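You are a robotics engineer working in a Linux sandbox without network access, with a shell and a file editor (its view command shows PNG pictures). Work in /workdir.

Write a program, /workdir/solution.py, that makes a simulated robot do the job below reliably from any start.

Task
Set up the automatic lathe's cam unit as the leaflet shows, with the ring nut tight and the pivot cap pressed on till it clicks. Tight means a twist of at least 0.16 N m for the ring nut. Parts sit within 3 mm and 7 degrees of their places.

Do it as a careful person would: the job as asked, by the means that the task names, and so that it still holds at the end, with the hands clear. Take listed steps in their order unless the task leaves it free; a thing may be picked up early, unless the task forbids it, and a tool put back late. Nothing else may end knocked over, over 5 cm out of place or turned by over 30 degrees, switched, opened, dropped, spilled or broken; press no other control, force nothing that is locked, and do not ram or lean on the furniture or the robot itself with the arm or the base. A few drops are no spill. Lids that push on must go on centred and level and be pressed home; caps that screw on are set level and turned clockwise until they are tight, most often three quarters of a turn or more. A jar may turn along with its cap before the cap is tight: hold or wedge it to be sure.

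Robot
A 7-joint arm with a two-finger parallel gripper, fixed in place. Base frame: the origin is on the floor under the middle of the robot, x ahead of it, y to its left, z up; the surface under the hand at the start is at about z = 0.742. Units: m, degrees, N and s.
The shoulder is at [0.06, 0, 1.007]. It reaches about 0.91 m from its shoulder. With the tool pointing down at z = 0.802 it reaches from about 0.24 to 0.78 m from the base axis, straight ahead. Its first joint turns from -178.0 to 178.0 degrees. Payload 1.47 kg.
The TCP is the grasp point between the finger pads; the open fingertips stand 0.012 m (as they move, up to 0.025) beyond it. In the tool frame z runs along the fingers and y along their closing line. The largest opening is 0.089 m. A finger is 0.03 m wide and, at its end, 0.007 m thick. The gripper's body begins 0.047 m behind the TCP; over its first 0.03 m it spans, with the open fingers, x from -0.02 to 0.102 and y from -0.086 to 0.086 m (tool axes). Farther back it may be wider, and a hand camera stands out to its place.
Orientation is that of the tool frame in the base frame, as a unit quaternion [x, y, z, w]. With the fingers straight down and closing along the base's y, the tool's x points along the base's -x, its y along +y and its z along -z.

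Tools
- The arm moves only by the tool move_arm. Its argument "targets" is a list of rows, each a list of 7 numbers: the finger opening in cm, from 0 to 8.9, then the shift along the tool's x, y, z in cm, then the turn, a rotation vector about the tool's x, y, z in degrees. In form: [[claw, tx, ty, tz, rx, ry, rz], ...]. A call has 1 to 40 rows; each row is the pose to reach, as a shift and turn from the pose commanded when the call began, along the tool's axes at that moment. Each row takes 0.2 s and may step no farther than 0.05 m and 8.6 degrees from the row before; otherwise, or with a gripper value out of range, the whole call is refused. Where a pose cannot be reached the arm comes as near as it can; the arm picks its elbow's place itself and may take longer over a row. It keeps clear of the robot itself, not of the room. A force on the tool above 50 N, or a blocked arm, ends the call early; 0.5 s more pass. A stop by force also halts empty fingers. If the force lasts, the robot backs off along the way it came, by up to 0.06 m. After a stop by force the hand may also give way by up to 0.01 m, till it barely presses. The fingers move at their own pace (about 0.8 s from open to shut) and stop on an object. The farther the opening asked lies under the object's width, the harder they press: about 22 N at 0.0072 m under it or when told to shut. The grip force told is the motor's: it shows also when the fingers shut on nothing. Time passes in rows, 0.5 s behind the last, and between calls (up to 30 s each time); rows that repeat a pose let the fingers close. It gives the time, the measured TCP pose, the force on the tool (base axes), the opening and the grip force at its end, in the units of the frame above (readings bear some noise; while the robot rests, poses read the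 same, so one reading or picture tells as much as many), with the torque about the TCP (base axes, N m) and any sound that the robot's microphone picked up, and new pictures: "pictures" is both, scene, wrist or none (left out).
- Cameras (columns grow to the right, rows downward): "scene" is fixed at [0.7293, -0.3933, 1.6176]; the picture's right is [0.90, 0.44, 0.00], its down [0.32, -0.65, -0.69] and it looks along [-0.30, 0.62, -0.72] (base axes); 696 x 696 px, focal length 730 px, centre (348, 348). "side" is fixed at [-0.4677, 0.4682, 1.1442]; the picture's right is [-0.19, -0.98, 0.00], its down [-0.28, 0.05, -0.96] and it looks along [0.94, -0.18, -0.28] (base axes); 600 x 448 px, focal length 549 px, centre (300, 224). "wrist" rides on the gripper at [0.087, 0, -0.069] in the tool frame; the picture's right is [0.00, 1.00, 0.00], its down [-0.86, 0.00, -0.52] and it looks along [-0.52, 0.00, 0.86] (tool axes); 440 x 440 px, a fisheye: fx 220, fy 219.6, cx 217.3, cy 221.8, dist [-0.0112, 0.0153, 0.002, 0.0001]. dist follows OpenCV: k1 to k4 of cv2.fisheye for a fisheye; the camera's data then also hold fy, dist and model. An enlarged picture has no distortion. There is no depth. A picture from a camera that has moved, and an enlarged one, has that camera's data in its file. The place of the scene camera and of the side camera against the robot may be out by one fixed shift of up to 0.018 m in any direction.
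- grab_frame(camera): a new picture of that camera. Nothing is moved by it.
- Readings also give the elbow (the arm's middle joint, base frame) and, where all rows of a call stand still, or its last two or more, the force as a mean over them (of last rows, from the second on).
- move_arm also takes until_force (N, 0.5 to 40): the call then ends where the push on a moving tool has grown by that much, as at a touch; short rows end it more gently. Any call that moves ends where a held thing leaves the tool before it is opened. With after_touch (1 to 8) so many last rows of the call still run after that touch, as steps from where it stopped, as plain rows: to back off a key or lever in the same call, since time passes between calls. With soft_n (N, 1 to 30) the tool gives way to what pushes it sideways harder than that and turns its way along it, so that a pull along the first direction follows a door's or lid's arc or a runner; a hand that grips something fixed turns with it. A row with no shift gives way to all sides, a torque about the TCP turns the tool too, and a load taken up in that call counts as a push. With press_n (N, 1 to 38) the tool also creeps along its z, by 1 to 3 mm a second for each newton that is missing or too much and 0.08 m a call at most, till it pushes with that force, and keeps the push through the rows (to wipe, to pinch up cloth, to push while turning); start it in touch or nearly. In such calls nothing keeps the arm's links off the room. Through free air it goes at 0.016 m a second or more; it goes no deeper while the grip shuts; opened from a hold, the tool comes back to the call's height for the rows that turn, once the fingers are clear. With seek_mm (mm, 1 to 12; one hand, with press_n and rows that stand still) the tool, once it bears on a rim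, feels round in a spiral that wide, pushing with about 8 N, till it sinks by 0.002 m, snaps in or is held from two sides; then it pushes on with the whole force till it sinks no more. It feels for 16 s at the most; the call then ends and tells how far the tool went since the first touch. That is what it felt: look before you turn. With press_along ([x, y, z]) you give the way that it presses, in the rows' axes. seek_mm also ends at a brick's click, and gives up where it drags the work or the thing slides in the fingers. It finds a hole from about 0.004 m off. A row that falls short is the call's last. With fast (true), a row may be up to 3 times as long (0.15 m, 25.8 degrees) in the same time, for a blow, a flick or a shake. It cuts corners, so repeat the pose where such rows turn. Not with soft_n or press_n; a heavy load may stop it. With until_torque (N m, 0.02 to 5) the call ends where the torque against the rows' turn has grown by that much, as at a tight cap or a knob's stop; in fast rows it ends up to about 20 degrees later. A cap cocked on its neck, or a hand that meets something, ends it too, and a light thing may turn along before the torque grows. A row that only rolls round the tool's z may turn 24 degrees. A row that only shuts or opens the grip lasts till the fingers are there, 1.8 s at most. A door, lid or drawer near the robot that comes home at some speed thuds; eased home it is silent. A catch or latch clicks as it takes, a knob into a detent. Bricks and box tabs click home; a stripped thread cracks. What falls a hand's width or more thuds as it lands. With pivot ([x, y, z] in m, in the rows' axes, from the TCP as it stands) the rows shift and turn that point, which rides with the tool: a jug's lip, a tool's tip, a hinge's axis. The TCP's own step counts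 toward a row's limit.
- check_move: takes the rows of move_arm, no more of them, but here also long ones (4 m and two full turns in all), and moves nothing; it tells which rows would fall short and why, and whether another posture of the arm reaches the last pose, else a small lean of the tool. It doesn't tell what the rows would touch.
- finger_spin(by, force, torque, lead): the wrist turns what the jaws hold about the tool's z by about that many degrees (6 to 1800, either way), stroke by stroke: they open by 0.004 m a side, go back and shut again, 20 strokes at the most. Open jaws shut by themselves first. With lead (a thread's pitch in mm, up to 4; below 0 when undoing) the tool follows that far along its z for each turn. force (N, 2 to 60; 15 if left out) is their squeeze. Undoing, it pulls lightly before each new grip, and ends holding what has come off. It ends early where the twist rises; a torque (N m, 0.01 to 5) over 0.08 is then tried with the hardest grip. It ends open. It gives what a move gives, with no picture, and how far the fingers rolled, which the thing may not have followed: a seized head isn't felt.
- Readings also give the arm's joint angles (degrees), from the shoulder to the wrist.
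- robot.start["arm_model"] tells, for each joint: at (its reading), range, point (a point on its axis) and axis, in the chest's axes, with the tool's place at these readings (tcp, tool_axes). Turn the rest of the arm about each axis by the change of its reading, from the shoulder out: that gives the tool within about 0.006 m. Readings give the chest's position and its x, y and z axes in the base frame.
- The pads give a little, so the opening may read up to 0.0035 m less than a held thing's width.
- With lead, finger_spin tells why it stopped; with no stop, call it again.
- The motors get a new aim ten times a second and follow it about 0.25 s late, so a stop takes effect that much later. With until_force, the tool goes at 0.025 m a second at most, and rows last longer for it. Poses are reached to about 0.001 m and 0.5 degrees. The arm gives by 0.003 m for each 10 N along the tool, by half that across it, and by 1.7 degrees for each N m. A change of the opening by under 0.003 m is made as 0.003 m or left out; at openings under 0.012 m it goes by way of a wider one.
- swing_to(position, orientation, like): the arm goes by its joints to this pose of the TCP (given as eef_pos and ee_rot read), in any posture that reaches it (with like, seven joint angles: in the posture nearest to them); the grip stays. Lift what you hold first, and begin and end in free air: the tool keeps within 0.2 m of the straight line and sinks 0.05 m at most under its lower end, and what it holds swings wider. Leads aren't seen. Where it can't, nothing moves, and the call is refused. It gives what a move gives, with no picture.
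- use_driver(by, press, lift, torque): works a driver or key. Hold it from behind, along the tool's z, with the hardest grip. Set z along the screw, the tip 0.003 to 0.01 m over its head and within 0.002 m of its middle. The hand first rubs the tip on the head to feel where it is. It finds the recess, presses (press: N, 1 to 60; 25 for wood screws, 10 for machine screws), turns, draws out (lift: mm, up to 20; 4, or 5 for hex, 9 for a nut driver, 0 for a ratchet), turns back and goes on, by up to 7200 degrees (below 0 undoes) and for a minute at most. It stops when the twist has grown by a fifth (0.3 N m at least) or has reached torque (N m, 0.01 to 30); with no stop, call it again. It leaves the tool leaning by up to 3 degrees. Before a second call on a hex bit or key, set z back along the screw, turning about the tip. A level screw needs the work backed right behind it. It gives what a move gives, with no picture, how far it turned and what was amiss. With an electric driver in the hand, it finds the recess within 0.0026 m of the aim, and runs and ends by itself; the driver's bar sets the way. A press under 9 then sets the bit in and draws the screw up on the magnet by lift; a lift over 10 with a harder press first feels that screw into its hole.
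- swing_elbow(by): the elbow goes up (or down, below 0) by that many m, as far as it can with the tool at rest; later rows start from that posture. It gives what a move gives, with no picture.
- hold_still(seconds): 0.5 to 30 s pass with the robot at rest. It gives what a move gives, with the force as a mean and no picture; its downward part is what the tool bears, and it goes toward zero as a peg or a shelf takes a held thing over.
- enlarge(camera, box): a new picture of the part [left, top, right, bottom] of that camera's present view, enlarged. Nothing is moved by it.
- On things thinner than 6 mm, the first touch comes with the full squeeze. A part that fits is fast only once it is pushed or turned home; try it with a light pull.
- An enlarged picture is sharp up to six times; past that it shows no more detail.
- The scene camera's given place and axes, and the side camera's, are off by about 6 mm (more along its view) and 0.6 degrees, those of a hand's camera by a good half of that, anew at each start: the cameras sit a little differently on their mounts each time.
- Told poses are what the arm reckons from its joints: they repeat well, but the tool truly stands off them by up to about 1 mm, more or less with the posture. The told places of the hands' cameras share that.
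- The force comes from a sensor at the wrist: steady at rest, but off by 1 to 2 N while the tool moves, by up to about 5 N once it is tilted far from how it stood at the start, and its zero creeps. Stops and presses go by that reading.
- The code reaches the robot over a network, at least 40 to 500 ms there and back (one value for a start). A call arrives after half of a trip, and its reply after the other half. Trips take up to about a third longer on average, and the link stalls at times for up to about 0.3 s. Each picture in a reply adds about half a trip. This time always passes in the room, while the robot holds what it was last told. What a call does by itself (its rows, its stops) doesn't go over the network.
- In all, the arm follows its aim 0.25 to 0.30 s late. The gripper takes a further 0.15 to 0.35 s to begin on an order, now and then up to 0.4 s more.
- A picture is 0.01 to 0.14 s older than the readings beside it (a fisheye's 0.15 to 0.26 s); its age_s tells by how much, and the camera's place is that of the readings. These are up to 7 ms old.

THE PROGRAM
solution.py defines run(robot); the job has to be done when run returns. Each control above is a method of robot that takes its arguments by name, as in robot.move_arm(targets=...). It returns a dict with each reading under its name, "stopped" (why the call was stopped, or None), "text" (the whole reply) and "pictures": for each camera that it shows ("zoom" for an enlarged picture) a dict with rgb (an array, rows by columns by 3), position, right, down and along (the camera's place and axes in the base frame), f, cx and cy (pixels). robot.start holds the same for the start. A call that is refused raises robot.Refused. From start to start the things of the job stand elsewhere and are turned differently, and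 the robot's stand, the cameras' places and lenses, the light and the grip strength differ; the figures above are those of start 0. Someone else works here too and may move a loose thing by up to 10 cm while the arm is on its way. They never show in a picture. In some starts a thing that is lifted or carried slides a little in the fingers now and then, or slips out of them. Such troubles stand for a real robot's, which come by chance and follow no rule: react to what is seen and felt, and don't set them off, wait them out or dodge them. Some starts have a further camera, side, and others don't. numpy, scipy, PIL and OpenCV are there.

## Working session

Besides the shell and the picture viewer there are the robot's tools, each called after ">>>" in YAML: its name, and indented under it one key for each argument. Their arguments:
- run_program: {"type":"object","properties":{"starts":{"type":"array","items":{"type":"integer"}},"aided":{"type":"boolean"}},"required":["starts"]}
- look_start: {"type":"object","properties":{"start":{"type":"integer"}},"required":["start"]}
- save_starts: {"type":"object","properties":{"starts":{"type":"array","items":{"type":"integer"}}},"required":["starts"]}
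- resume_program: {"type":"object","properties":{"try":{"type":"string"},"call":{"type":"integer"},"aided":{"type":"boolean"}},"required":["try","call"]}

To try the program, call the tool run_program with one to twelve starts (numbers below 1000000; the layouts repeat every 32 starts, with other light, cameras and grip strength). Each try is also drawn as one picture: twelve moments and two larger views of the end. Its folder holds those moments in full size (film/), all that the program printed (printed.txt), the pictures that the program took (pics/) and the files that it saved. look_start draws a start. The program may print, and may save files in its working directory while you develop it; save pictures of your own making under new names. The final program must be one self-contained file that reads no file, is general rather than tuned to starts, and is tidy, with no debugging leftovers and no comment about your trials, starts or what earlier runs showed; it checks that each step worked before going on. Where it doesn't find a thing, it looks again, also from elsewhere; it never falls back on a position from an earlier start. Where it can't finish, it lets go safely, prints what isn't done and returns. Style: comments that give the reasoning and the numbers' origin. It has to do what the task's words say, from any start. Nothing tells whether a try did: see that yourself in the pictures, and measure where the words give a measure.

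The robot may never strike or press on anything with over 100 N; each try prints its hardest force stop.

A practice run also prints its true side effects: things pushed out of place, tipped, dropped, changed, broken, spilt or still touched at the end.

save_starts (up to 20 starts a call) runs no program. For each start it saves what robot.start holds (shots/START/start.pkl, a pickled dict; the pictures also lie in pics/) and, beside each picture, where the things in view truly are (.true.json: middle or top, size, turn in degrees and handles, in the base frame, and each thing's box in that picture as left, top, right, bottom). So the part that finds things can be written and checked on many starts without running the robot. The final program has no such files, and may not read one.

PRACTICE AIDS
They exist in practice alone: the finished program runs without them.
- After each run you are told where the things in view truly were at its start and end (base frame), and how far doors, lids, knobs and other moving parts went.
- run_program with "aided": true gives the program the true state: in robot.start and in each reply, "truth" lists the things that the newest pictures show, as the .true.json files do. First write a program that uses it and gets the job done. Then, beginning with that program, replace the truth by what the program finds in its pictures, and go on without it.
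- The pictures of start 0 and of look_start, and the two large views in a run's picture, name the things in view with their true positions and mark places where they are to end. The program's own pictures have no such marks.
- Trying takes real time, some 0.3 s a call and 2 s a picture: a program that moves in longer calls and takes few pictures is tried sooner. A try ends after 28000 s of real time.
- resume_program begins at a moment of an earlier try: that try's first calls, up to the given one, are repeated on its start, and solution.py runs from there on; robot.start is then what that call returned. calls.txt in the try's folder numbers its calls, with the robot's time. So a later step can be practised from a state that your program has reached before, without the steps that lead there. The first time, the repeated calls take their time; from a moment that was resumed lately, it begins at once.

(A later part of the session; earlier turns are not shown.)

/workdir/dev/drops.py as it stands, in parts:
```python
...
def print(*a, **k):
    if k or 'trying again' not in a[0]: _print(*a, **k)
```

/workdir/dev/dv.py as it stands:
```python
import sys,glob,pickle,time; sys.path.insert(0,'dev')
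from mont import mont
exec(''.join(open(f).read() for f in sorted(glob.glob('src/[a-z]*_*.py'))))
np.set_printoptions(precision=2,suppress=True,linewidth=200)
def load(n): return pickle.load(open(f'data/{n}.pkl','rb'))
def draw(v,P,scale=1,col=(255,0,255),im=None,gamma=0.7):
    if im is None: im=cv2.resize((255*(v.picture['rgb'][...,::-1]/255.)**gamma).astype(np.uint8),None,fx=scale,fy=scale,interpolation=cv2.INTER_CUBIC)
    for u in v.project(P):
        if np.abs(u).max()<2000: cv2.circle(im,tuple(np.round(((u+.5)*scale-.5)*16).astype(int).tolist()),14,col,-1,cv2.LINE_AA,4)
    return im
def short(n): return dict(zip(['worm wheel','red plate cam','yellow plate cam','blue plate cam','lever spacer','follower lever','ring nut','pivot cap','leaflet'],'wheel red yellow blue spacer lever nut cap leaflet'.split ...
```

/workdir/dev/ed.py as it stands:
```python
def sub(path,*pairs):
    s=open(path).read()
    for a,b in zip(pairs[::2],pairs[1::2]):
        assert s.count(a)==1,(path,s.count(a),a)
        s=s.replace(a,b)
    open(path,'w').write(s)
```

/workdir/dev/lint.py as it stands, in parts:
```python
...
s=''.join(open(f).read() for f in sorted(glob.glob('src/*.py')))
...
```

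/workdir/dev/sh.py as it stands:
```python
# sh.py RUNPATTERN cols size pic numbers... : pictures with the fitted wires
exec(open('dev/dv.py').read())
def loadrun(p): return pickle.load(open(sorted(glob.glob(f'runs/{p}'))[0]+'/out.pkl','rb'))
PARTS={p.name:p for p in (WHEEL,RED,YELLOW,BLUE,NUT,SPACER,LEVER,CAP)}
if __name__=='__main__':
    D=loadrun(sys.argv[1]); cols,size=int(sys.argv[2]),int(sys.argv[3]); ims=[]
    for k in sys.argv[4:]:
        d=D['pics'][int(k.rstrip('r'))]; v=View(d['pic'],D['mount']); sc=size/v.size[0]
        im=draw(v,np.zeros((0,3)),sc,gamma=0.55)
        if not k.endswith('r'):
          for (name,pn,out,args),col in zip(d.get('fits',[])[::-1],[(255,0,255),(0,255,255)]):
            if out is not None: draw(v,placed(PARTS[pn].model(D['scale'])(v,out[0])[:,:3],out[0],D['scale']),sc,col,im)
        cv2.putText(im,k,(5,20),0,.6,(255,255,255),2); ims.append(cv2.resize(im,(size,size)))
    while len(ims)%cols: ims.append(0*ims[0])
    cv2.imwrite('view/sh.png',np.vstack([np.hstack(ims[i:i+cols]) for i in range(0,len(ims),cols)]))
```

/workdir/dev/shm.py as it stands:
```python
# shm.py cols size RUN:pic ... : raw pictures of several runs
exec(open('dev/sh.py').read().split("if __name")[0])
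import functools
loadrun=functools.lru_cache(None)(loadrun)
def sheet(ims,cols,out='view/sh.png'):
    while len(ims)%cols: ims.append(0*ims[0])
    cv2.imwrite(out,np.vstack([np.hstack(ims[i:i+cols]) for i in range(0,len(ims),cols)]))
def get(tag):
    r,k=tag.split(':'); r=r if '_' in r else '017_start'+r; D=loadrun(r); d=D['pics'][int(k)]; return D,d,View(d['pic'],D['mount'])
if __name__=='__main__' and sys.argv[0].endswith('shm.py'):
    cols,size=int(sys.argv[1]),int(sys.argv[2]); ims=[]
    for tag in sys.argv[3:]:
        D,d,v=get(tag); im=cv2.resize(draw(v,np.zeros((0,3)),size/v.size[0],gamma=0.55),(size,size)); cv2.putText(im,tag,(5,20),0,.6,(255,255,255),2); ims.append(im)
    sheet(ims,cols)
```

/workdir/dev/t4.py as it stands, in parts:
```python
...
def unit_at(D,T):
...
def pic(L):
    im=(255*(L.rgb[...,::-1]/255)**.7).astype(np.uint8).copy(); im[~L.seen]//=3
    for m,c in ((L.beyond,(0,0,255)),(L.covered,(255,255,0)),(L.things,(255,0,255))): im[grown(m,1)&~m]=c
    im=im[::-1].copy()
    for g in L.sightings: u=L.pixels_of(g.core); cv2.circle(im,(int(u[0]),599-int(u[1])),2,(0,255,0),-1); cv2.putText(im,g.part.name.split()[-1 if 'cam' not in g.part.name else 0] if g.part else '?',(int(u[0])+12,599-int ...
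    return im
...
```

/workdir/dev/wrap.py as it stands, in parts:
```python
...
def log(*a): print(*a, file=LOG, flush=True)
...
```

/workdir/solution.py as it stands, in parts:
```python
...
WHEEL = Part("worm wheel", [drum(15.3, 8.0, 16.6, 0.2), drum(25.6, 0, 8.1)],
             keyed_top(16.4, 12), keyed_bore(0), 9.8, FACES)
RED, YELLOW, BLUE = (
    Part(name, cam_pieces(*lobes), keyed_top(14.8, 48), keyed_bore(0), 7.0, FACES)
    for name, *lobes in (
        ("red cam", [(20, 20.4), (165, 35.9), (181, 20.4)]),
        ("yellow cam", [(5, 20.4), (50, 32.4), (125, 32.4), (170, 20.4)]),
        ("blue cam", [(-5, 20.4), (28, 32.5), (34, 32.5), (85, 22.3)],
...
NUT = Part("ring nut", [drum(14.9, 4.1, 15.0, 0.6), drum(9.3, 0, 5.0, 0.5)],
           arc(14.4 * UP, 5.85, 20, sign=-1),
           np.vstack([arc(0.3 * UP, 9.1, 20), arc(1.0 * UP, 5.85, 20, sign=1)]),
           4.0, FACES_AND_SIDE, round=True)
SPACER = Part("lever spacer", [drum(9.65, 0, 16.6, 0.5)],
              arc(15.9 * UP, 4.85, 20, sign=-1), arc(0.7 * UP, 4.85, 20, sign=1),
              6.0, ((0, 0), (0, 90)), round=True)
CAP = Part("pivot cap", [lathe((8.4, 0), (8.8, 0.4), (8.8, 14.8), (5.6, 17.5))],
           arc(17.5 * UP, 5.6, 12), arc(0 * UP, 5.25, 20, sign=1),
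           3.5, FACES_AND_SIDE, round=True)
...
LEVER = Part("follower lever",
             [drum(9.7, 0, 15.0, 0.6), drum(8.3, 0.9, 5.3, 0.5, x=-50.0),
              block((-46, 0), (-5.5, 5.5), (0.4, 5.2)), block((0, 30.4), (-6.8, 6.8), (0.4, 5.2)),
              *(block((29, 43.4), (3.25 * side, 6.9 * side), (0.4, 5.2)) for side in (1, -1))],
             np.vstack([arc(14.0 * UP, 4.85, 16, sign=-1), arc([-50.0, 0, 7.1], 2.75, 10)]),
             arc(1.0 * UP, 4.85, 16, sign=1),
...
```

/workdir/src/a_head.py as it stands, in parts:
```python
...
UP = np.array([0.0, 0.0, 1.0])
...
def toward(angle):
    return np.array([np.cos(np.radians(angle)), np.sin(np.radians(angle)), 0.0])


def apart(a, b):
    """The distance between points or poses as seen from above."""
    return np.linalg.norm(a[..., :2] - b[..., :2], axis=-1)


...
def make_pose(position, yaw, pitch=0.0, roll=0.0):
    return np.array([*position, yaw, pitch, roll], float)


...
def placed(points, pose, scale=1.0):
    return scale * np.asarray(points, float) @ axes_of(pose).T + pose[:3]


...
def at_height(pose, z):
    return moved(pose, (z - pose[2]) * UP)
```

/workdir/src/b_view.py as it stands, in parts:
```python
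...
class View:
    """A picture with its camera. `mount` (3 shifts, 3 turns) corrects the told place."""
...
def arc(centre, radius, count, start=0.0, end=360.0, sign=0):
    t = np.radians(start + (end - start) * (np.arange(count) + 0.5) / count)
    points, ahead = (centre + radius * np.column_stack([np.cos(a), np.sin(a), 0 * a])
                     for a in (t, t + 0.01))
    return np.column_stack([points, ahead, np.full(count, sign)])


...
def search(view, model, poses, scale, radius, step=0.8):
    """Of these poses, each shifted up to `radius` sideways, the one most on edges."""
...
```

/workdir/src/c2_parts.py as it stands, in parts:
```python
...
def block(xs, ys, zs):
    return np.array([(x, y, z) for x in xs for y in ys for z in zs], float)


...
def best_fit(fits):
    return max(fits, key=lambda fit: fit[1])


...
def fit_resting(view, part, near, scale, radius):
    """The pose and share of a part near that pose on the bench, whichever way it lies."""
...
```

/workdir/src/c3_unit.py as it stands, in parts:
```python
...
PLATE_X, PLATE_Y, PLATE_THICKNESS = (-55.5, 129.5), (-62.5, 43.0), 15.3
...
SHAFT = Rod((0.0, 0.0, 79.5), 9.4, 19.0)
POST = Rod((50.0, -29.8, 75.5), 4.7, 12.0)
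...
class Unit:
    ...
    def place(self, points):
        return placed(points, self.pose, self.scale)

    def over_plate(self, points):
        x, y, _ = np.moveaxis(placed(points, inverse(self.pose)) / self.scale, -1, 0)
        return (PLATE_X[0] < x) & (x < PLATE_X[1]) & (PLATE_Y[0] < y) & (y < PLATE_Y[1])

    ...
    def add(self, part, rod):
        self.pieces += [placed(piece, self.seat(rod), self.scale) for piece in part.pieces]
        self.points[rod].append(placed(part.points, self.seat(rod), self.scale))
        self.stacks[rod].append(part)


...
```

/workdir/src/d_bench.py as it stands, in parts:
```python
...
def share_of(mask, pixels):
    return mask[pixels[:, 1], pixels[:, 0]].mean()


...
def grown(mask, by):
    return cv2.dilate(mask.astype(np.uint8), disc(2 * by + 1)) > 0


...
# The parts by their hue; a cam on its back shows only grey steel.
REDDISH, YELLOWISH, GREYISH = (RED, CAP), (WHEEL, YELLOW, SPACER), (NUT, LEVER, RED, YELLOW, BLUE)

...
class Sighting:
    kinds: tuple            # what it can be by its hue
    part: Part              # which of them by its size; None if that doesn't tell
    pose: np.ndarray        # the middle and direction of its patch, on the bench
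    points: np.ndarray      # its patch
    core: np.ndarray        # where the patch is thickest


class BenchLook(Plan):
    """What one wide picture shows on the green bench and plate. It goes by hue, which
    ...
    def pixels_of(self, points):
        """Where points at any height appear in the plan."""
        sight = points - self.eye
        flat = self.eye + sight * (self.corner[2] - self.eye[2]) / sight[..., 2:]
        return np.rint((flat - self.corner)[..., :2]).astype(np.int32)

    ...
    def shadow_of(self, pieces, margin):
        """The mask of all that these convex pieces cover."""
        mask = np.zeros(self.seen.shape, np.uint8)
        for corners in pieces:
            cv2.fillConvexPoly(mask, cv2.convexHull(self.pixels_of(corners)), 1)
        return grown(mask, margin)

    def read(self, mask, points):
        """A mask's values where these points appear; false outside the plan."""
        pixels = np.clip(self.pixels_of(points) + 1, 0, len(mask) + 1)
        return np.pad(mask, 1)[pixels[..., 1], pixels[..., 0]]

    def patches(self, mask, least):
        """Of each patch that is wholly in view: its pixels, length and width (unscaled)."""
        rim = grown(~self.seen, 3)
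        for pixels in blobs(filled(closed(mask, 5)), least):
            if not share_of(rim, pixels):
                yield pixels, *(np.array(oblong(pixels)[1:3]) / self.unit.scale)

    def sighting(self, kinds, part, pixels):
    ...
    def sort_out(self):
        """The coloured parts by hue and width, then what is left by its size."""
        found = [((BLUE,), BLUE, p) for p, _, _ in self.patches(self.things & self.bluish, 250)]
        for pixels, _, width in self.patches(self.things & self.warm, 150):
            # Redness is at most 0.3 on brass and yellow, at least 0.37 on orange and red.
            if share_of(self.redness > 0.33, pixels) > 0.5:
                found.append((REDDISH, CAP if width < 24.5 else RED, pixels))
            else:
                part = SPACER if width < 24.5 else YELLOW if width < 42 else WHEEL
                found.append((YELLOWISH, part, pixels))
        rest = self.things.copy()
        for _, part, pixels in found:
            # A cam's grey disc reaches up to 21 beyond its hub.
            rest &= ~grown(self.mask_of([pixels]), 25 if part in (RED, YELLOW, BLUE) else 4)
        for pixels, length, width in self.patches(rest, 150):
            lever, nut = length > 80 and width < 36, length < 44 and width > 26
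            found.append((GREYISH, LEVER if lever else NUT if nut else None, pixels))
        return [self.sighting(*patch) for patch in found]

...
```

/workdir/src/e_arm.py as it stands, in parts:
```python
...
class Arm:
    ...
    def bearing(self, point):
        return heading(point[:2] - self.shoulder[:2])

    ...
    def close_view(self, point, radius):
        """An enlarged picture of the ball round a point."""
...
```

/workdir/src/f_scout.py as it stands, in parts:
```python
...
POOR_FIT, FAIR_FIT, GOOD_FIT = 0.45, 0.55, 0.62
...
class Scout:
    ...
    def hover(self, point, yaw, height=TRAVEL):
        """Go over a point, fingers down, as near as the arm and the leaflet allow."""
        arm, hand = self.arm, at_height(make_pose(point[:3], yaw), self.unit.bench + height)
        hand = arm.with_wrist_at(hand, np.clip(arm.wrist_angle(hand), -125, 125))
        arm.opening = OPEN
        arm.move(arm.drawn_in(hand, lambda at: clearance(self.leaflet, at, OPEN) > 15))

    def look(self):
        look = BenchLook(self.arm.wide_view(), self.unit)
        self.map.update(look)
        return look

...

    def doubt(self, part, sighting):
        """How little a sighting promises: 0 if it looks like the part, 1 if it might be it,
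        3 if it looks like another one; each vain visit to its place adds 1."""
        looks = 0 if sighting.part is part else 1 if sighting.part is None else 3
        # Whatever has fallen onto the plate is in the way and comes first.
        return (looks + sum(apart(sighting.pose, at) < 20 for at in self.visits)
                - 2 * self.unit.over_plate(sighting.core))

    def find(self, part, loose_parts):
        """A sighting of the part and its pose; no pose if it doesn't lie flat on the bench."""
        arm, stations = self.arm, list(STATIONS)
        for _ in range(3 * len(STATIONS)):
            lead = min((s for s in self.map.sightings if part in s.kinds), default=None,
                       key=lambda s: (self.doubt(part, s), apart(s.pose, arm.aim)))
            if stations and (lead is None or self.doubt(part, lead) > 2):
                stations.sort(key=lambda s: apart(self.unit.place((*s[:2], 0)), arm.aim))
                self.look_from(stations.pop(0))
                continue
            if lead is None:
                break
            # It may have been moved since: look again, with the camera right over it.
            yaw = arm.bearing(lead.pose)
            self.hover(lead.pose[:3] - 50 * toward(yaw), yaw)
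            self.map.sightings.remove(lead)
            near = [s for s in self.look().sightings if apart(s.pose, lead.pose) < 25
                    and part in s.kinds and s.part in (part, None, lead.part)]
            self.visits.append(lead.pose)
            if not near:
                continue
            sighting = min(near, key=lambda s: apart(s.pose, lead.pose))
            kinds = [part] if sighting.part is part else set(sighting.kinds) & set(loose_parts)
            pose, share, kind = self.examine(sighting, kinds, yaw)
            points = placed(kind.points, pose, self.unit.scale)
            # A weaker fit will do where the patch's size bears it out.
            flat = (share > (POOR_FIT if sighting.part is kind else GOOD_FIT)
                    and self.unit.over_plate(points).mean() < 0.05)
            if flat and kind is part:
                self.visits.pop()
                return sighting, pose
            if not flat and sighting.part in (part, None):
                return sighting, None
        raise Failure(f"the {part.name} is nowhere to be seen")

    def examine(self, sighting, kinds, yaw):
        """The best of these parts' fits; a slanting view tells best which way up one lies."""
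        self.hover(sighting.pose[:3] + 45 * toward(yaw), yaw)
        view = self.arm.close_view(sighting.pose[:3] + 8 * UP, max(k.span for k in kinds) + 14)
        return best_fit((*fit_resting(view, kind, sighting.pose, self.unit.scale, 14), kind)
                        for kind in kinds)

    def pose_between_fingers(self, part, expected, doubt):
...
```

```bash
cd /workdir && cat > dev/hue.py <<'EOF'
exec(open('dev/t4.py').read())
for pat in sys.argv[1:]:
   for r in sorted(glob.glob('runs/'+pat)):
    D=loadrun(r[5:]); C=collections.defaultdict(list)
    for k,d in list(enumerate(D['pics']))[5:]:
        if d['cam']!='wrist' or not d['truth']: continue
        U,loose=unit_at(D,d['truth']); L=BenchLook(View(d['pic'],D['mount']),U)
        lg=np.log(cv2.GaussianBlur(L.rgb,(0,0),1.2)+6)
        for P,c,tilt in loose:
            for g in L.sightings:
                if apart(g.pose,c)<12 and P in (WHEEL,RED,YELLOW,SPACER,CAP):
                    px=L.pixels_of(g.points); C[P.name.split()[-1 if 'cam' not in P.name else 0][:3]].append((np.median(L.redness[px[:,1],px[:,0]]),np.median((lg[...,0]-lg[...,2])[px[:,1],px[:,0]])))
    print(r[5:].ljust(12),*[f'{k} {np.min(v,0)[0]:.2f}..{np.max(v,0)[0]:.2f} w{np.min(v,0)[1]:.1f}|' for k,v in sorted(C.items())],np.median(d['pic']['rgb'][385:420,150:290],axis=(0,1)) if 0 else np.median(D['pics'][7]['pic']['rgb'][385:420,150:290],axis=(0,1))); loadrun.cache_clear()
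EOF
python dev/hue.py '026*' '024*' '018*' '019_start[138]' '019_start1[34]'
```

```text
026_start11  cap 0.52..0.55 w1.1| red 0.88..0.90 w0.7| spa 0.24..0.31 w0.8| whe 0.19..0.21 w0.9| yel 0.18..0.18 w0.9| [142. 138. 129.]
026_start12  cap 0.70..0.73 w0.8| red 0.86..0.87 w0.9| spa 0.25..0.27 w0.8| whe 0.19..0.20 w1.2| yel 0.16..0.18 w1.0| [173. 179. 177.]
026_start15  cap 0.37..0.39 w1.2| red 0.83..0.86 w0.8| spa 0.22..0.25 w0.8| whe 0.19..0.22 w0.8| yel 0.16..0.16 w1.0| [172. 175. 160.]
026_start32  cap 0.39..0.44 w0.9| red 0.71..0.72 w0.9| spa 0.16..0.17 w1.0| whe 0.24..0.24 w0.8| yel 0.11..0.13 w0.8| [160. 166. 169.]
026_start33  cap 0.39..0.43 w1.4| red 1.20..1.22 w0.7| spa -0.02..0.29 w0.2| whe 0.14..0.15 w1.3| yel 0.24..0.25 w0.9| [190. 176. 160.]
026_start35  cap 0.33..0.37 w1.4| red 0.80..0.83 w0.8| spa 0.06..0.31 w0.6| whe 0.16..0.19 w1.2| yel 0.15..0.16 w0.9| [172. 163. 156.]
026_start40  cap 0.72..0.75 w0.9| red 1.09..1.21 w0.7| spa 0.31..0.34 w0.8| whe 0.23..0.24 w0.9| yel 0.22..0.23 w1.0| [164. 175. 167.]
026_start43  cap 0.59..0.62 w1.0| red 0.70..0.71 w1.0| spa 0.22..0.26 w1.0| whe 0.22..0.22 w1.0| yel 0.11..0.12 w1.2| [162. 163. 146.]
024_start41  cap 0.45..0.46 w1.1| red 0.92..0.92 w0.8| spa 0.19..0.21 w0.8| whe 0.26..0.27 w1.0| yel 0.18..0.21 w0.8| [157. 164. 150.]
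024_start44  cap 0.66..0.71 w0.9| red 0.72..0.73 w0.9| spa 0.14..0.17 w0.9| whe 0.20..0.22 w1.1| yel 0.11..0.12 w1.0| [189. 200. 187.]
018_start0   cap 0.42..0.46 w1.1| red 0.81..0.82 w0.8| spa 0.17..0.19 w0.8| whe 0.08..0.14 w1.1| yel 0.14..0.16 w0.8| [190. 179. 181.]
018_start2   cap 0.40..0.47 w1.1| red 0.73..0.73 w1.0| spa 0.28..0.30 w0.8| whe 0.17..0.19 w1.0| yel 0.10..0.12 w1.1| [199. 213. 205.]
019_start1   cap 0.64..0.71 w0.8| red 0.64..0.72 w1.1| spa 0.27..0.29 w0.8| whe 0.29..0.29 w1.3| yel 0.11..0.12 w1.4| [158. 162. 156.]
019_start3   cap 0.38..0.41 w1.5| red 0.64..0.67 w0.9| spa 0.22..0.30 w0.9| whe 0.21..0.23 w1.1| yel 0.10..0.11 w1.1| [161. 168. 165.]
019_start8   cap 0.39..0.44 w1.1| red 0.58..0.63 w1.1| spa 0.07..0.24 w0.7| whe 0.30..0.32 w0.8| yel 0.09..0.11 w1.3| [229. 235. 227.]
019_start13  cap 0.67..0.73 w0.9| red 0.91..0.99 w0.8| spa 0.18..0.20 w1.1| whe 0.19..0.23 w1.0| yel 0.17..0.18 w1.2| [195. 196. 182.]
019_start14  cap 0.36..0.39 w1.2| red 0.66..0.70 w1.0| spa 0.21..0.24 w1.0| whe 0.16..0.18 w1.0| yel 0.10..0.12 w1.2| [152. 146. 133.]
```

```bash
cd /workdir && cat > dev/cross.py <<'EOF'
exec(open('dev/sh.py').read().split("if __name__")[0])
import re,collections
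R=collections.defaultdict(list); names=sys.argv[1].split(','); rivals=sys.argv[2].split(',')
for pat in sys.argv[3:]:
  for d in sorted(glob.glob(f'runs/{pat}')):
    D=pickle.load(open(d+'/out.pkl','rb')); k=None; seen=set()
    for l in open(d+'/log.txt'):
        m=re.search(r'< look.*pic(\d+)',l)
        if m: k=int(m[1])+1
        m=re.search(r'< examine \(\[(.*)\] ([\d.]+) (.*)\)',l)
        if m and any(n in m[3] for n in names) and float(m[2])>.62:
            pose=np.array(m[1].split(),float); P=PARTS[m[3]]; key=(P.name,int(round(abs(pose[5])/90)*90))
            if key in seen: continue
            seen.add(key); v=View(D['pics'][k]['pic'],D['mount']); near=at_height(make_pose(placed(P.points,pose,D['scale']).mean(0),pose[3]),D['bench'])
            for Q in PARTS.values():
                if Q is not P and any(n in Q.name for n in rivals): R[(*key,Q.name)].append((float(m[2]),fit_resting(v,Q,near,D['scale'],14)[1]))
for k in sorted(R): a=np.array(R[k]); print(k,len(a),'own',a[:,0].min(),'rival',np.percentile(a[:,1],[50,100]),'margin',(a[:,0]-a[:,1]).min().round(2))
EOF
(python dev/cross.py spacer,cap spacer,cap,nut '02[0-46]*' '01[89]*' > /tmp/c1.txt &  python dev/cross.py wheel,red,yellow wheel,red,yellow,spacer,cap '026*' '024*' > /tmp/c2.txt; wait; cat /tmp/c1.txt /tmp/c2.txt)
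```

```text
('lever spacer', 0, 'pivot cap') 36 own 0.8 rival [0.45 0.52] margin 0.36
('lever spacer', 0, 'ring nut') 36 own 0.8 rival [0.28 0.43] margin 0.5
('lever spacer', 90, 'pivot cap') 8 own 0.78 rival [0.59 0.73] margin 0.05
('lever spacer', 90, 'ring nut') 8 own 0.78 rival [0.39 0.48] margin 0.4
('pivot cap', 0, 'lever spacer') 28 own 0.94 rival [0.41 0.46] margin 0.52
('pivot cap', 0, 'ring nut') 28 own 0.94 rival [0.28 0.33] margin 0.65
('pivot cap', 90, 'lever spacer') 5 own 0.98 rival [0.56 0.68] margin 0.31
('pivot cap', 90, 'ring nut') 5 own 0.98 rival [0.3  0.37] margin 0.63
('pivot cap', 180, 'lever spacer') 1 own 0.85 rival [0.41 0.41] margin 0.44
('pivot cap', 180, 'ring nut') 1 own 0.85 rival [0.26 0.26] margin 0.59
('red cam', 0, 'lever spacer') 10 own 0.84 rival [0.39 0.46] margin 0.39
('red cam', 0, 'pivot cap') 10 own 0.84 rival [0.42 0.48] margin 0.38
('red cam', 0, 'worm wheel') 10 own 0.84 rival [0.31 0.38] margin 0.52
('red cam', 0, 'yellow cam') 10 own 0.84 rival [0.71 0.76] margin 0.18
('worm wheel', 0, 'lever spacer') 10 own 0.73 rival [0.37 0.42] margin 0.34
('worm wheel', 0, 'pivot cap') 10 own 0.73 rival [0.39 0.48] margin 0.27
('worm wheel', 0, 'red cam') 10 own 0.73 rival [0.4  0.49] margin 0.27
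('worm wheel', 0, 'yellow cam') 10 own 0.73 rival [0.35 0.52] margin 0.25
('yellow cam', 0, 'lever spacer') 10 own 0.85 rival [0.37 0.46] margin 0.45
('yellow cam', 0, 'pivot cap') 10 own 0.85 rival [0.43 0.48] margin 0.4
('yellow cam', 0, 'red cam') 10 own 0.85 rival [0.73 0.77] margin 0.14
('yellow cam', 0, 'worm wheel') 10 own 0.85 rival [0.26 0.28] margin 0.59
```

```bash
cd /workdir && python - <<'EOF'
exec(open('dev/ed.py').read())
sub('src/d_bench.py',
'''REDDISH, YELLOWISH, GREYISH = (RED, CAP), (WHEEL, YELLOW, SPACER), (NUT, LEVER, RED, YELLOW, BLUE)''',
'''WARM, GREYISH = (WHEEL, RED, YELLOW, SPACER, CAP), (NUT, LEVER, RED, YELLOW, BLUE)''',
'''    part: Part              # which of them by its size; None if that doesn't tell''',
'''    part: Part              # the likeliest of them by its size; None if that doesn't tell''',
'''        """The coloured parts by hue and width, then what is left by its size."""''',
'''        """First guesses: the coloured parts by hue and width, then what is left by its size."""''',
'''            # Redness is at most 0.3 on brass and yellow, at least 0.37 on orange and red.
            if share_of(self.redness > 0.33, pixels) > 0.5:
                found.append((REDDISH, CAP if width < 24.5 else RED, pixels))
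            else:
                part = SPACER if width < 24.5 else YELLOW if width < 42 else WHEEL
                found.append((YELLOWISH, part, pixels))
''','''            # Redness is about 0.2 on brass and yellow, 0.5 on orange and 0.8 on red. Spacer
            # and cap are under 20 wide, a cam's hub 31 and the wheel 51.
            redness = np.median(self.redness[pixels[:, 1], pixels[:, 0]])
            if width < 24.5:
                part = CAP if redness > 0.33 else SPACER
            else:
                part = RED if redness > 0.45 else YELLOW if width < 42 else WHEEL
            found.append((WARM, part, pixels))
''',
'''        for pixels, length, width in self.patches(rest, 150):
''','''        for pixels, length, width in self.patches(rest, 150):
            # A lever is 102 by 19 and the nut 30 across; seen aslant, both look larger.
''')
sub('src/f_scout.py',
'''    def doubt(self, part, sighting):
        """How little a sighting promises: 0 if it looks like the part, 1 if it might be it,
        3 if it looks like another one; each vain visit to its place adds 1."""
        looks = 0 if sighting.part is part else 1 if sighting.part is None else 3
''','''    def might_be(self, part, sighting):
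        """Whether a sighting has the part's hue and looks like no other loose one."""
        fitted = self.unit.stacks[SHAFT] + self.unit.stacks[POST]
        return part in sighting.kinds and sighting.part in (part, None, *fitted)

    def doubt(self, part, sighting):
        """How little a sighting promises: 0 if it looks like the part, 1 if it might be it,
        3 or 4 if it looks like another one; each vain visit to its place adds 1."""
        looks = (0 if sighting.part is part else 1 if self.might_be(part, sighting)
                 else 3 if part in sighting.kinds else 4)
''',
'''            lead = min((s for s in self.map.sightings if part in s.kinds), default=None,
''','''            lead = min(self.map.sightings, default=None,
''',
'''            near = [s for s in self.look().sightings if apart(s.pose, lead.pose) < 25
                    and part in s.kinds and s.part in (part, None, lead.part)]
''','''            near = [s for s in self.look().sightings if apart(s.pose, lead.pose) < 25]
''',
'''            kinds = [part] if sighting.part is part else set(sighting.kinds) & set(loose_parts)
            pose, share, kind = self.examine(sighting, kinds, yaw)
''','''            pose, share, kind = self.examine(sighting, part, loose_parts)
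''',
'''            if not flat and sighting.part in (part, None):''','''            if not flat and self.might_be(part, sighting):''',
'''    def examine(self, sighting, kinds, yaw):
        """The best of these parts' fits; a slanting view tells best which way up one lies."""
        self.hover(sighting.pose[:3] + 45 * toward(yaw), yaw)
        view = self.arm.close_view(sighting.pose[:3] + 8 * UP, max(k.span for k in kinds) + 14)
        return best_fit((*fit_resting(view, kind, sighting.pose, self.unit.scale, 14), kind)
                        for kind in kinds)
''','''    def examine(self, sighting, part, loose_parts):
        """The pose, share and kind of what has been sighted. Colours vary with the light, so
        its shape decides; a slanting view tells best which way up it lies."""
        at, yaw = sighting.pose, self.arm.bearing(sighting.pose)
        self.hover(at[:3] + 45 * toward(yaw), yaw)
        size = max(part.span, apart(sighting.points, at).max())
        view = self.arm.close_view(at[:3] + 8 * UP, size + 14)
        return best_fit((*fit_resting(view, kind, at, self.unit.scale, 14), kind)
                        for kind in {part, *sighting.kinds} & set(loose_parts))
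''')
EOF
python dev/lint.py; sed -n '/def find/,/def examine/p' src/f_scout.py; (python dev/t4.py '026_start[13]*' > /tmp/a.txt & python dev/t4.py '02[46]_start4*' > /tmp/b.txt; wait; cat /tmp/a.txt /tmp/b.txt | cut -c1-330)
```

```text
once: ['__post_init__']
1729 lines
    def find(self, part, loose_parts):
        """A sighting of the part and its pose; no pose if it doesn't lie flat on the bench."""
        arm, stations = self.arm, list(STATIONS)
        for _ in range(3 * len(STATIONS)):
            lead = min(self.map.sightings, default=None,
                       key=lambda s: (self.doubt(part, s), apart(s.pose, arm.aim)))
            if stations and (lead is None or self.doubt(part, lead) > 2):
                stations.sort(key=lambda s: apart(self.unit.place((*s[:2], 0)), arm.aim))
                self.look_from(stations.pop(0))
                continue
            if lead is None:
                break
            # It may have been moved since: look again, with the camera right over it.
            yaw = arm.bearing(lead.pose)
            self.hover(lead.pose[:3] - 50 * toward(yaw), yaw)
            self.map.sightings.remove(lead)
            near = [s for s in self.look().sightings if apart(s.pose, lead.pose) < 25]
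            self.visits.append(lead.pose)
            if not near:
                continue
            sighting = min(near, key=lambda s: apart(s.pose, lead.pose))
            pose, share, kind = self.examine(sighting, part, loose_parts)
            points = placed(kind.points, pose, self.unit.scale)
            # A weaker fit will do where the patch's size bears it out.
            flat = (share > (POOR_FIT if sighting.part is kind else GOOD_FIT)
                    and self.unit.over_plate(points).mean() < 0.05)
            if flat and kind is part:
                self.visits.pop()
                return sighting, pose
            if not flat and self.might_be(part, sighting):
                return sighting, None
        raise Failure(f"the {part.name} is nowhere to be seen")

    def examine(self, sighting, part, loose_parts):
026_start11 {'looks': 24, 'ok': 49}  0.13
026_start12 {'looks': 14, 'ok': 30, 'unknown': 2}  0.13
026_start15 {'looks': 18, 'ok': 32, 'unknown': 4, 'miss': 3} miss lever s 0 [11, 19, 20]x3 0.13
026_start32 {'looks': 23, 'ok': 43, 'spur': 2} spur None -240 -260 [7]x1; spur None -260 -260 [7]x1 0.12
026_start33 {'looks': 24, 'ok': 49}  0.12
026_start35 {'looks': 36, 'ok': 78, 'wrong': 1} wrong pivot c 0 [77]x1 0.12
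024_start41 {'looks': 14, 'ok': 29}  0.13
024_start44 {'looks': 20, 'ok': 42, 'unknown': 3}  0.13
026_start40 {'looks': 18, 'ok': 43, 'wrong': 1, 'miss': 1} wrong lever s 0 [9]x1; miss lever s 0 [11]x1 0.13
026_start43 {'looks': 21, 'ok': 47}  0.13
```

```bash
cd /workdir && python - <<'EOF'
exec(open('dev/ed.py').read())
sub('src/f_scout.py',
'''            # A weaker fit will do where the patch's size bears it out.
            flat = (share > (POOR_FIT if sighting.part is kind else GOOD_FIT)
                    and self.unit.over_plate(points).mean() < 0.05)
''','''            flat = share > GOOD_FIT and self.unit.over_plate(points).mean() < 0.05
''',
'''        return best_fit((*fit_resting(view, kind, at, self.unit.scale, 14), kind)
                        for kind in {part, *sighting.kinds} & set(loose_parts))
''','''        fits = {kind: fit_resting(view, kind, at, self.unit.scale, 14)
                for kind in {part, *sighting.kinds} & set(loose_parts)}
        # The first guess counts for 0.15, half of what mostly parts right shapes from wrong.
        return best_fit((pose, share + 0.15 * (kind is sighting.part), kind)
                        for kind, (pose, share) in fits.items())
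''')
EOF
cat dev/shm.py; python dev/t4.py 026_start15:11 026_start15:19 026_start15:20 026_start40:11 026_start32:7 026_start15:9
```

```text
# shm.py cols size RUN:pic ... : raw pictures of several runs
exec(open('dev/sh.py').read().split("if __name")[0])
import functools
loadrun=functools.lru_cache(None)(loadrun)
def sheet(ims,cols,out='view/sh.png'):
    while len(ims)%cols: ims.append(0*ims[0])
    cv2.imwrite(out,np.vstack([np.hstack(ims[i:i+cols]) for i in range(0,len(ims),cols)]))
def get(tag):
    r,k=tag.split(':'); r=r if '_' in r else '017_start'+r; D=loadrun(r); d=D['pics'][int(k)]; return D,d,View(d['pic'],D['mount'])
if __name__=='__main__' and sys.argv[0].endswith('shm.py'):
    cols,size=int(sys.argv[1]),int(sys.argv[2]); ims=[]
    for tag in sys.argv[3:]:
        D,d,v=get(tag); im=cv2.resize(draw(v,np.zeros((0,3)),size/v.size[0],gamma=0.55),(size,size)); cv2.putText(im,tag,(5,20),0,.6,(255,255,255),2); ims.append(im)
    sheet(ims,cols)
```

View /workdir/view/sh.png

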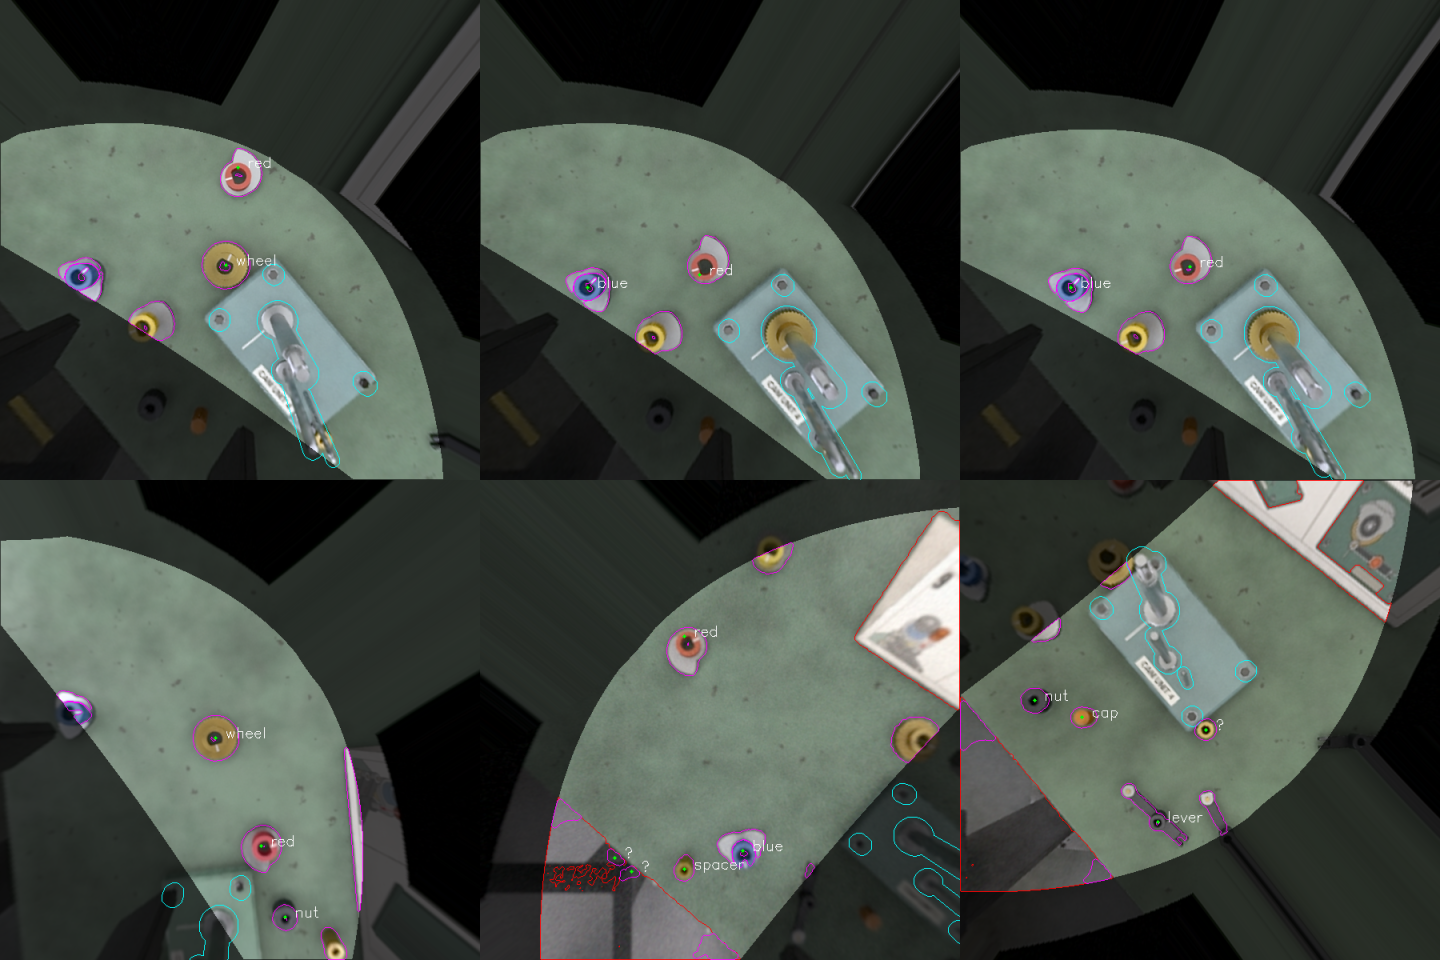

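```bash
cd /workdir && cat > dev/hue2.py <<'EOF'
exec(open('dev/t4.py').read())
for pat in sys.argv[1:]:
   for r in sorted(glob.glob('runs/'+pat)):
    D=loadrun(r[5:]); C=[];B=[];K=[]
    for k,d in list(enumerate(D['pics']))[5:60]:
        if d['cam']!='wrist' or not d['truth']: continue
        U,loose=unit_at(D,d['truth']); L=BenchLook(View(d['pic'],D['mount']),U)
        R,G,Bl=np.moveaxis(np.log(cv2.GaussianBlur(L.rgb,(0,0),1.2)+6),2,0)
        plate=L.shadow_of([U.place(block(PLATE_X,PLATE_Y,[0]))],0)&L.seen&~L.covered&~L.shadow_of(U.markings,4)
        bench=L.top&~grown(L.things|L.covered|plate,3)&~grown(L.beyond,25)
        if plate.sum()>6000: C.append([np.median((G-R)[bench]),np.percentile((G-R)[bench],1),np.median((G-Bl)[bench]),np.median((G-R)[plate]),np.percentile((G-R)[plate],5),np.percentile(L.paleness[bench],.05)])
        for P,c,t in loose:
            px=L.pixels_of(arc(c+7*UP,12.5,20)[:,:3])
            if L.read(L.seen,arc(c,30,8)[:,:3]).all():
                if P is BLUE: B.append([np.median((Bl-G)[px[:,1],px[:,0]]),np.median((Bl-R)[px[:,1],px[:,0]])])
                if P is NUT: K.append(np.median((G-R)[px[:,1],px[:,0]]))
    print(r[5:].ljust(12),'bench g-r,1%,g-b; plate g-r,5%; darkest',np.min(C,0),'blue',np.min(B,0),'nut',np.max(K).round(2)); loadrun.cache_clear()
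    if 'start32' in r:
        L=BenchLook(View(D['pics'][7]['pic'],D['mount']),U); print('   dark',np.median(L.paleness[95:110,130:170]))
EOF
python dev/hue2.py '026*' '024*' '023_start[34]*' '018*' '019_start[138]' '019_start1[34]' '021_start[5679]'
```

```text
026_start11  bench g-r,1%,g-b; plate g-r,5%; darkest [ 0.12  0.03  0.11  0.19  0.16 -1.56] blue [0.34 0.59] nut 0.04
026_start12  bench g-r,1%,g-b; plate g-r,5%; darkest [ 0.13  0.03  0.12  0.18  0.15 -1.48] blue [0.39 0.66] nut 0.02
026_start15  bench g-r,1%,g-b; plate g-r,5%; darkest [ 0.17  0.02  0.17  0.17  0.15 -1.45] blue [0.42 0.7 ] nut 0.01
026_start32  bench g-r,1%,g-b; plate g-r,5%; darkest [ 0.18  0.03  0.15  0.2   0.17 -1.12] blue [0.41 0.63] nut 0.06
   dark -1.4732879
026_start33  bench g-r,1%,g-b; plate g-r,5%; darkest [ 0.11  0.03  0.09  0.19  0.16 -0.93] blue [0.39 0.77] nut -0.01
026_start35  bench g-r,1%,g-b; plate g-r,5%; darkest [ 0.14  0.01  0.07  0.21  0.18 -1.77] blue [0.4  0.68] nut 0.01
026_start40  bench g-r,1%,g-b; plate g-r,5%; darkest [ 0.16  0.01  0.13  0.22  0.19 -1.21] blue [0.33 0.57] nut 0.06
026_start43  bench g-r,1%,g-b; plate g-r,5%; darkest [ 0.12  0.    0.12  0.23  0.19 -1.57] blue [0.4  0.66] nut 0.04
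024_start41  bench g-r,1%,g-b; plate g-r,5%; darkest [ 0.11  0.02  0.13  0.21  0.18 -0.83] blue [0.26 0.38] nut 0.02
024_start44  bench g-r,1%,g-b; plate g-r,5%; darkest [ 0.18  0.06  0.07  0.3   0.26 -1.6 ] blue [0.39 0.62] nut 0.01
023_start36  bench g-r,1%,g-b; plate g-r,5%; darkest [ 0.17  0.01  0.07  0.17  0.05 -1.15] blue [0.27 0.47] nut 0.06
023_start38  bench g-r,1%,g-b; plate g-r,5%; darkest [ 0.16  0.05  0.18  0.22 -0.07 -1.25] blue [0.37 0.58] nut 0.05
023_start45  bench g-r,1%,g-b; plate g-r,5%; darkest [ 0.14  0.02  0.15  0.16 -0.24 -1.77] blue [0.39 0.66] nut 0.02
018_start0   bench g-r,1%,g-b; plate g-r,5%; darkest [ 0.16  0.03  0.2   0.23  0.2  -1.09] blue [0.33 0.53] nut 0.11
018_start2   bench g-r,1%,g-b; plate g-r,5%; darkest [ 0.21 -0.01  0.13  0.27  0.23 -1.69] blue [0.5  0.77] nut 0.03
019_start1   bench g-r,1%,g-b; plate g-r,5%; darkest [ 0.16 -0.01  0.19  0.28  0.23 -1.45] blue [0.49 0.77] nut 0.03
019_start3   bench g-r,1%,g-b; plate g-r,5%; darkest [ 0.19  0.02  0.17  0.23  0.2  -1.78] blue [0.5  0.76] nut 0.06
019_start8   bench g-r,1%,g-b; plate g-r,5%; darkest [ 0.22  0.01  0.15  0.18  0.16 -0.93] blue [0.37 0.53] nut 0.04
019_start13  bench g-r,1%,g-b; plate g-r,5%; darkest [ 0.19  0.05  0.19  0.29  0.21 -1.41] blue [0.48 0.94] nut 0.02
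019_start14  bench g-r,1%,g-b; plate g-r,5%; darkest [ 0.17 -0.01  0.22  0.24  0.2  -0.93] blue [0.44 0.66] nut 0.06
021_start5   bench g-r,1%,g-b; plate g-r,5%; darkest [ 0.14 -0.02  0.09  0.19  0.17 -1.51] blue [0.44 0.67] nut 0.03
021_start6   bench g-r,1%,g-b; plate g-r,5%; darkest [ 0.15 -0.    0.15  0.21  0.19 -1.55] blue [0.4  0.66] nut 0.05
021_start7   bench g-r,1%,g-b; plate g-r,5%; darkest [ 0.21 -0.01  0.22  0.2  -0.37 -1.71] blue [0.04 0.05] nut 0.06
021_start9   bench g-r,1%,g-b; plate g-r,5%; darkest [ 0.18  0.04  0.1   0.2  -0.22 -1.62] blue [0.28 0.54] nut 0.04
```

```bash
cd /workdir && cat > dev/hue3.py <<'EOF'
exec(open('dev/t4.py').read())
ims=[];im2=[]
for r in sys.argv[1:]:
    D=loadrun(r); best=[]
    for k,d in list(enumerate(D['pics']))[5:]:
        if d['cam']!='wrist' or not d['truth']: continue
        U,loose=unit_at(D,d['truth']); L=BenchLook(View(d['pic'],D['mount']),U)
        R,G,Bl=np.moveaxis(np.log(cv2.GaussianBlur(L.rgb,(0,0),1.2)+6),2,0)
        plate=L.shadow_of([U.place(block(PLATE_X,PLATE_Y,[0]))],5)
        bench=L.seen&~L.covered&~plate&L.shadow_of([U.place(block((-350,400),(-200,130),[-15]))],0)&~L.shadow_of([arc(c,P.span+12,12)[:,:3] for P,c,_ in loose],0)
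        thr=np.median((G-R)[L.seen&(G-R>.12)&(G-Bl>.05)])/2
        best.append((np.percentile((G-R)[bench],5)-thr,k,thr,np.percentile((G-R)[bench],[5,50,95]),L,G-R))
    m,k,thr,p,L,GR=min(best,key=lambda b:b[0]); print(r,k,round(float(thr),3),p)
    ims.append(cv2.resize(pic(L),(400,400))); im2.append(cv2.resize(cv2.applyColorMap(np.uint8(np.clip(GR*L.seen/0.3,0,1)*255),cv2.COLORMAP_JET)[::-1],(400,400)))
sheet(ims+im2,len(ims))
EOF
python dev/hue3.py 026_start33 024_start41 026_start11 026_start43
```

```text
026_start33 70 0.067 [0.09 0.12 0.15]
024_start41 9 0.065 [0.1  0.11 0.13]
026_start11 61 0.067 [0.1  0.13 0.15]
026_start43 24 0.067 [0.1  0.12 0.14]
```

View /workdir/view/sh.png

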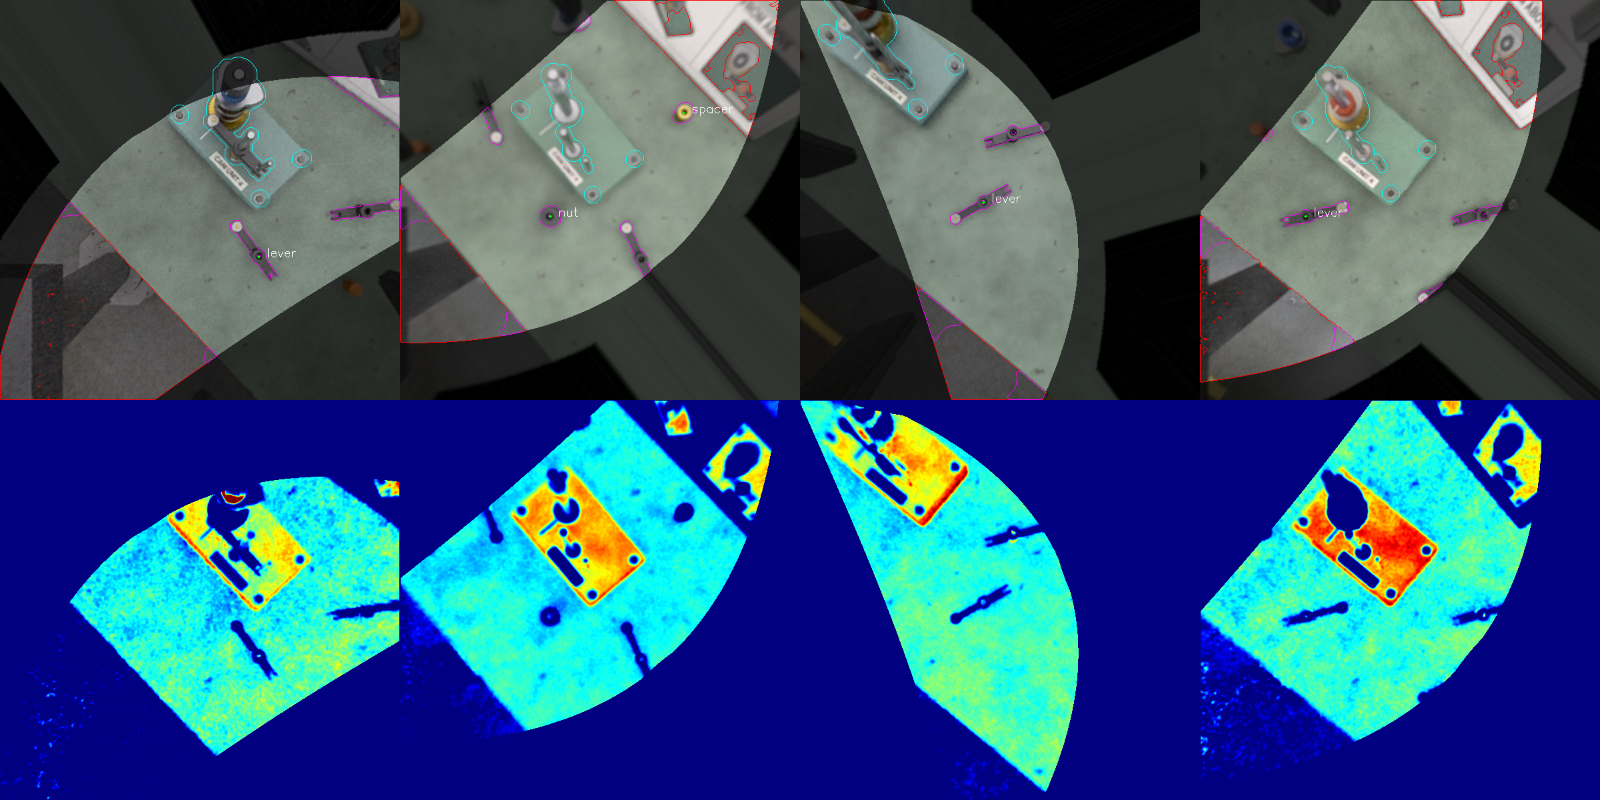

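>>> save_starts:
  starts: [64,65,66,67,68,69,70,71,72,73,74,75,76,77,78,79,96,97,98,99]

```text
shots/64: start.pkl, pics/000_scene.true.json, pics/000_wrist.true.json, pics/000_side.true.json
shots/65: start.pkl, pics/000_scene.true.json, pics/000_wrist.true.json, pics/000_side.true.json
shots/66: start.pkl, pics/000_scene.true.json, pics/000_wrist.true.json, pics/000_side.true.json
shots/67: start.pkl, pics/000_scene.true.json, pics/000_wrist.true.json, pics/000_side.true.json
shots/68: start.pkl, pics/000_scene.true.json, pics/000_wrist.true.json, pics/000_side.true.json
shots/69: start.pkl, pics/000_scene.true.json, pics/000_wrist.true.json, pics/000_side.true.json
shots/70: start.pkl, pics/000_scene.true.json, pics/000_wrist.true.json, pics/000_side.true.json
shots/71: start.pkl, pics/000_scene.true.json, pics/000_wrist.true.json, pics/000_side.true.json
shots/72: start.pkl, pics/000_scene.true.json, pics/000_wrist.true.json, pics/000_side.true.json
shots/73: start.pkl, pics/000_scene.true.json, pics/000_wrist.true.json, pics/000_side.true.json
shots/74: start.pkl, pics/000_scene.true.json, pics/000_wrist.true.json, pics/000_side.true.json
shots/75: start.pkl, pics/000_scene.true.json, pics/000_wrist.true.json, pics/000_side.true.json
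shots/76: start.pkl, pics/000_scene.true.json, pics/000_wrist.true.json, pics/000_side.true.json
shots/77: start.pkl, pics/000_scene.true.json, pics/000_wrist.true.json, pics/000_side.true.json
shots/78: start.pkl, pics/000_scene.true.json, pics/000_wrist.true.json, pics/000_side.true.json
shots/79: start.pkl, pics/000_scene.true.json, pics/000_wrist.true.json, pics/000_side.true.json
shots/96: start.pkl, pics/000_scene.true.json, pics/000_wrist.true.json, pics/000_side.true.json
shots/97: start.pkl, pics/000_scene.true.json, pics/000_wrist.true.json, pics/000_side.true.json
shots/98: start.pkl, pics/000_scene.true.json, pics/000_wrist.true.json, pics/000_side.true.json
shots/99: start.pkl, pics/000_scene.true.json, pics/000_wrist.true.json, pics/000_side.true.json
```

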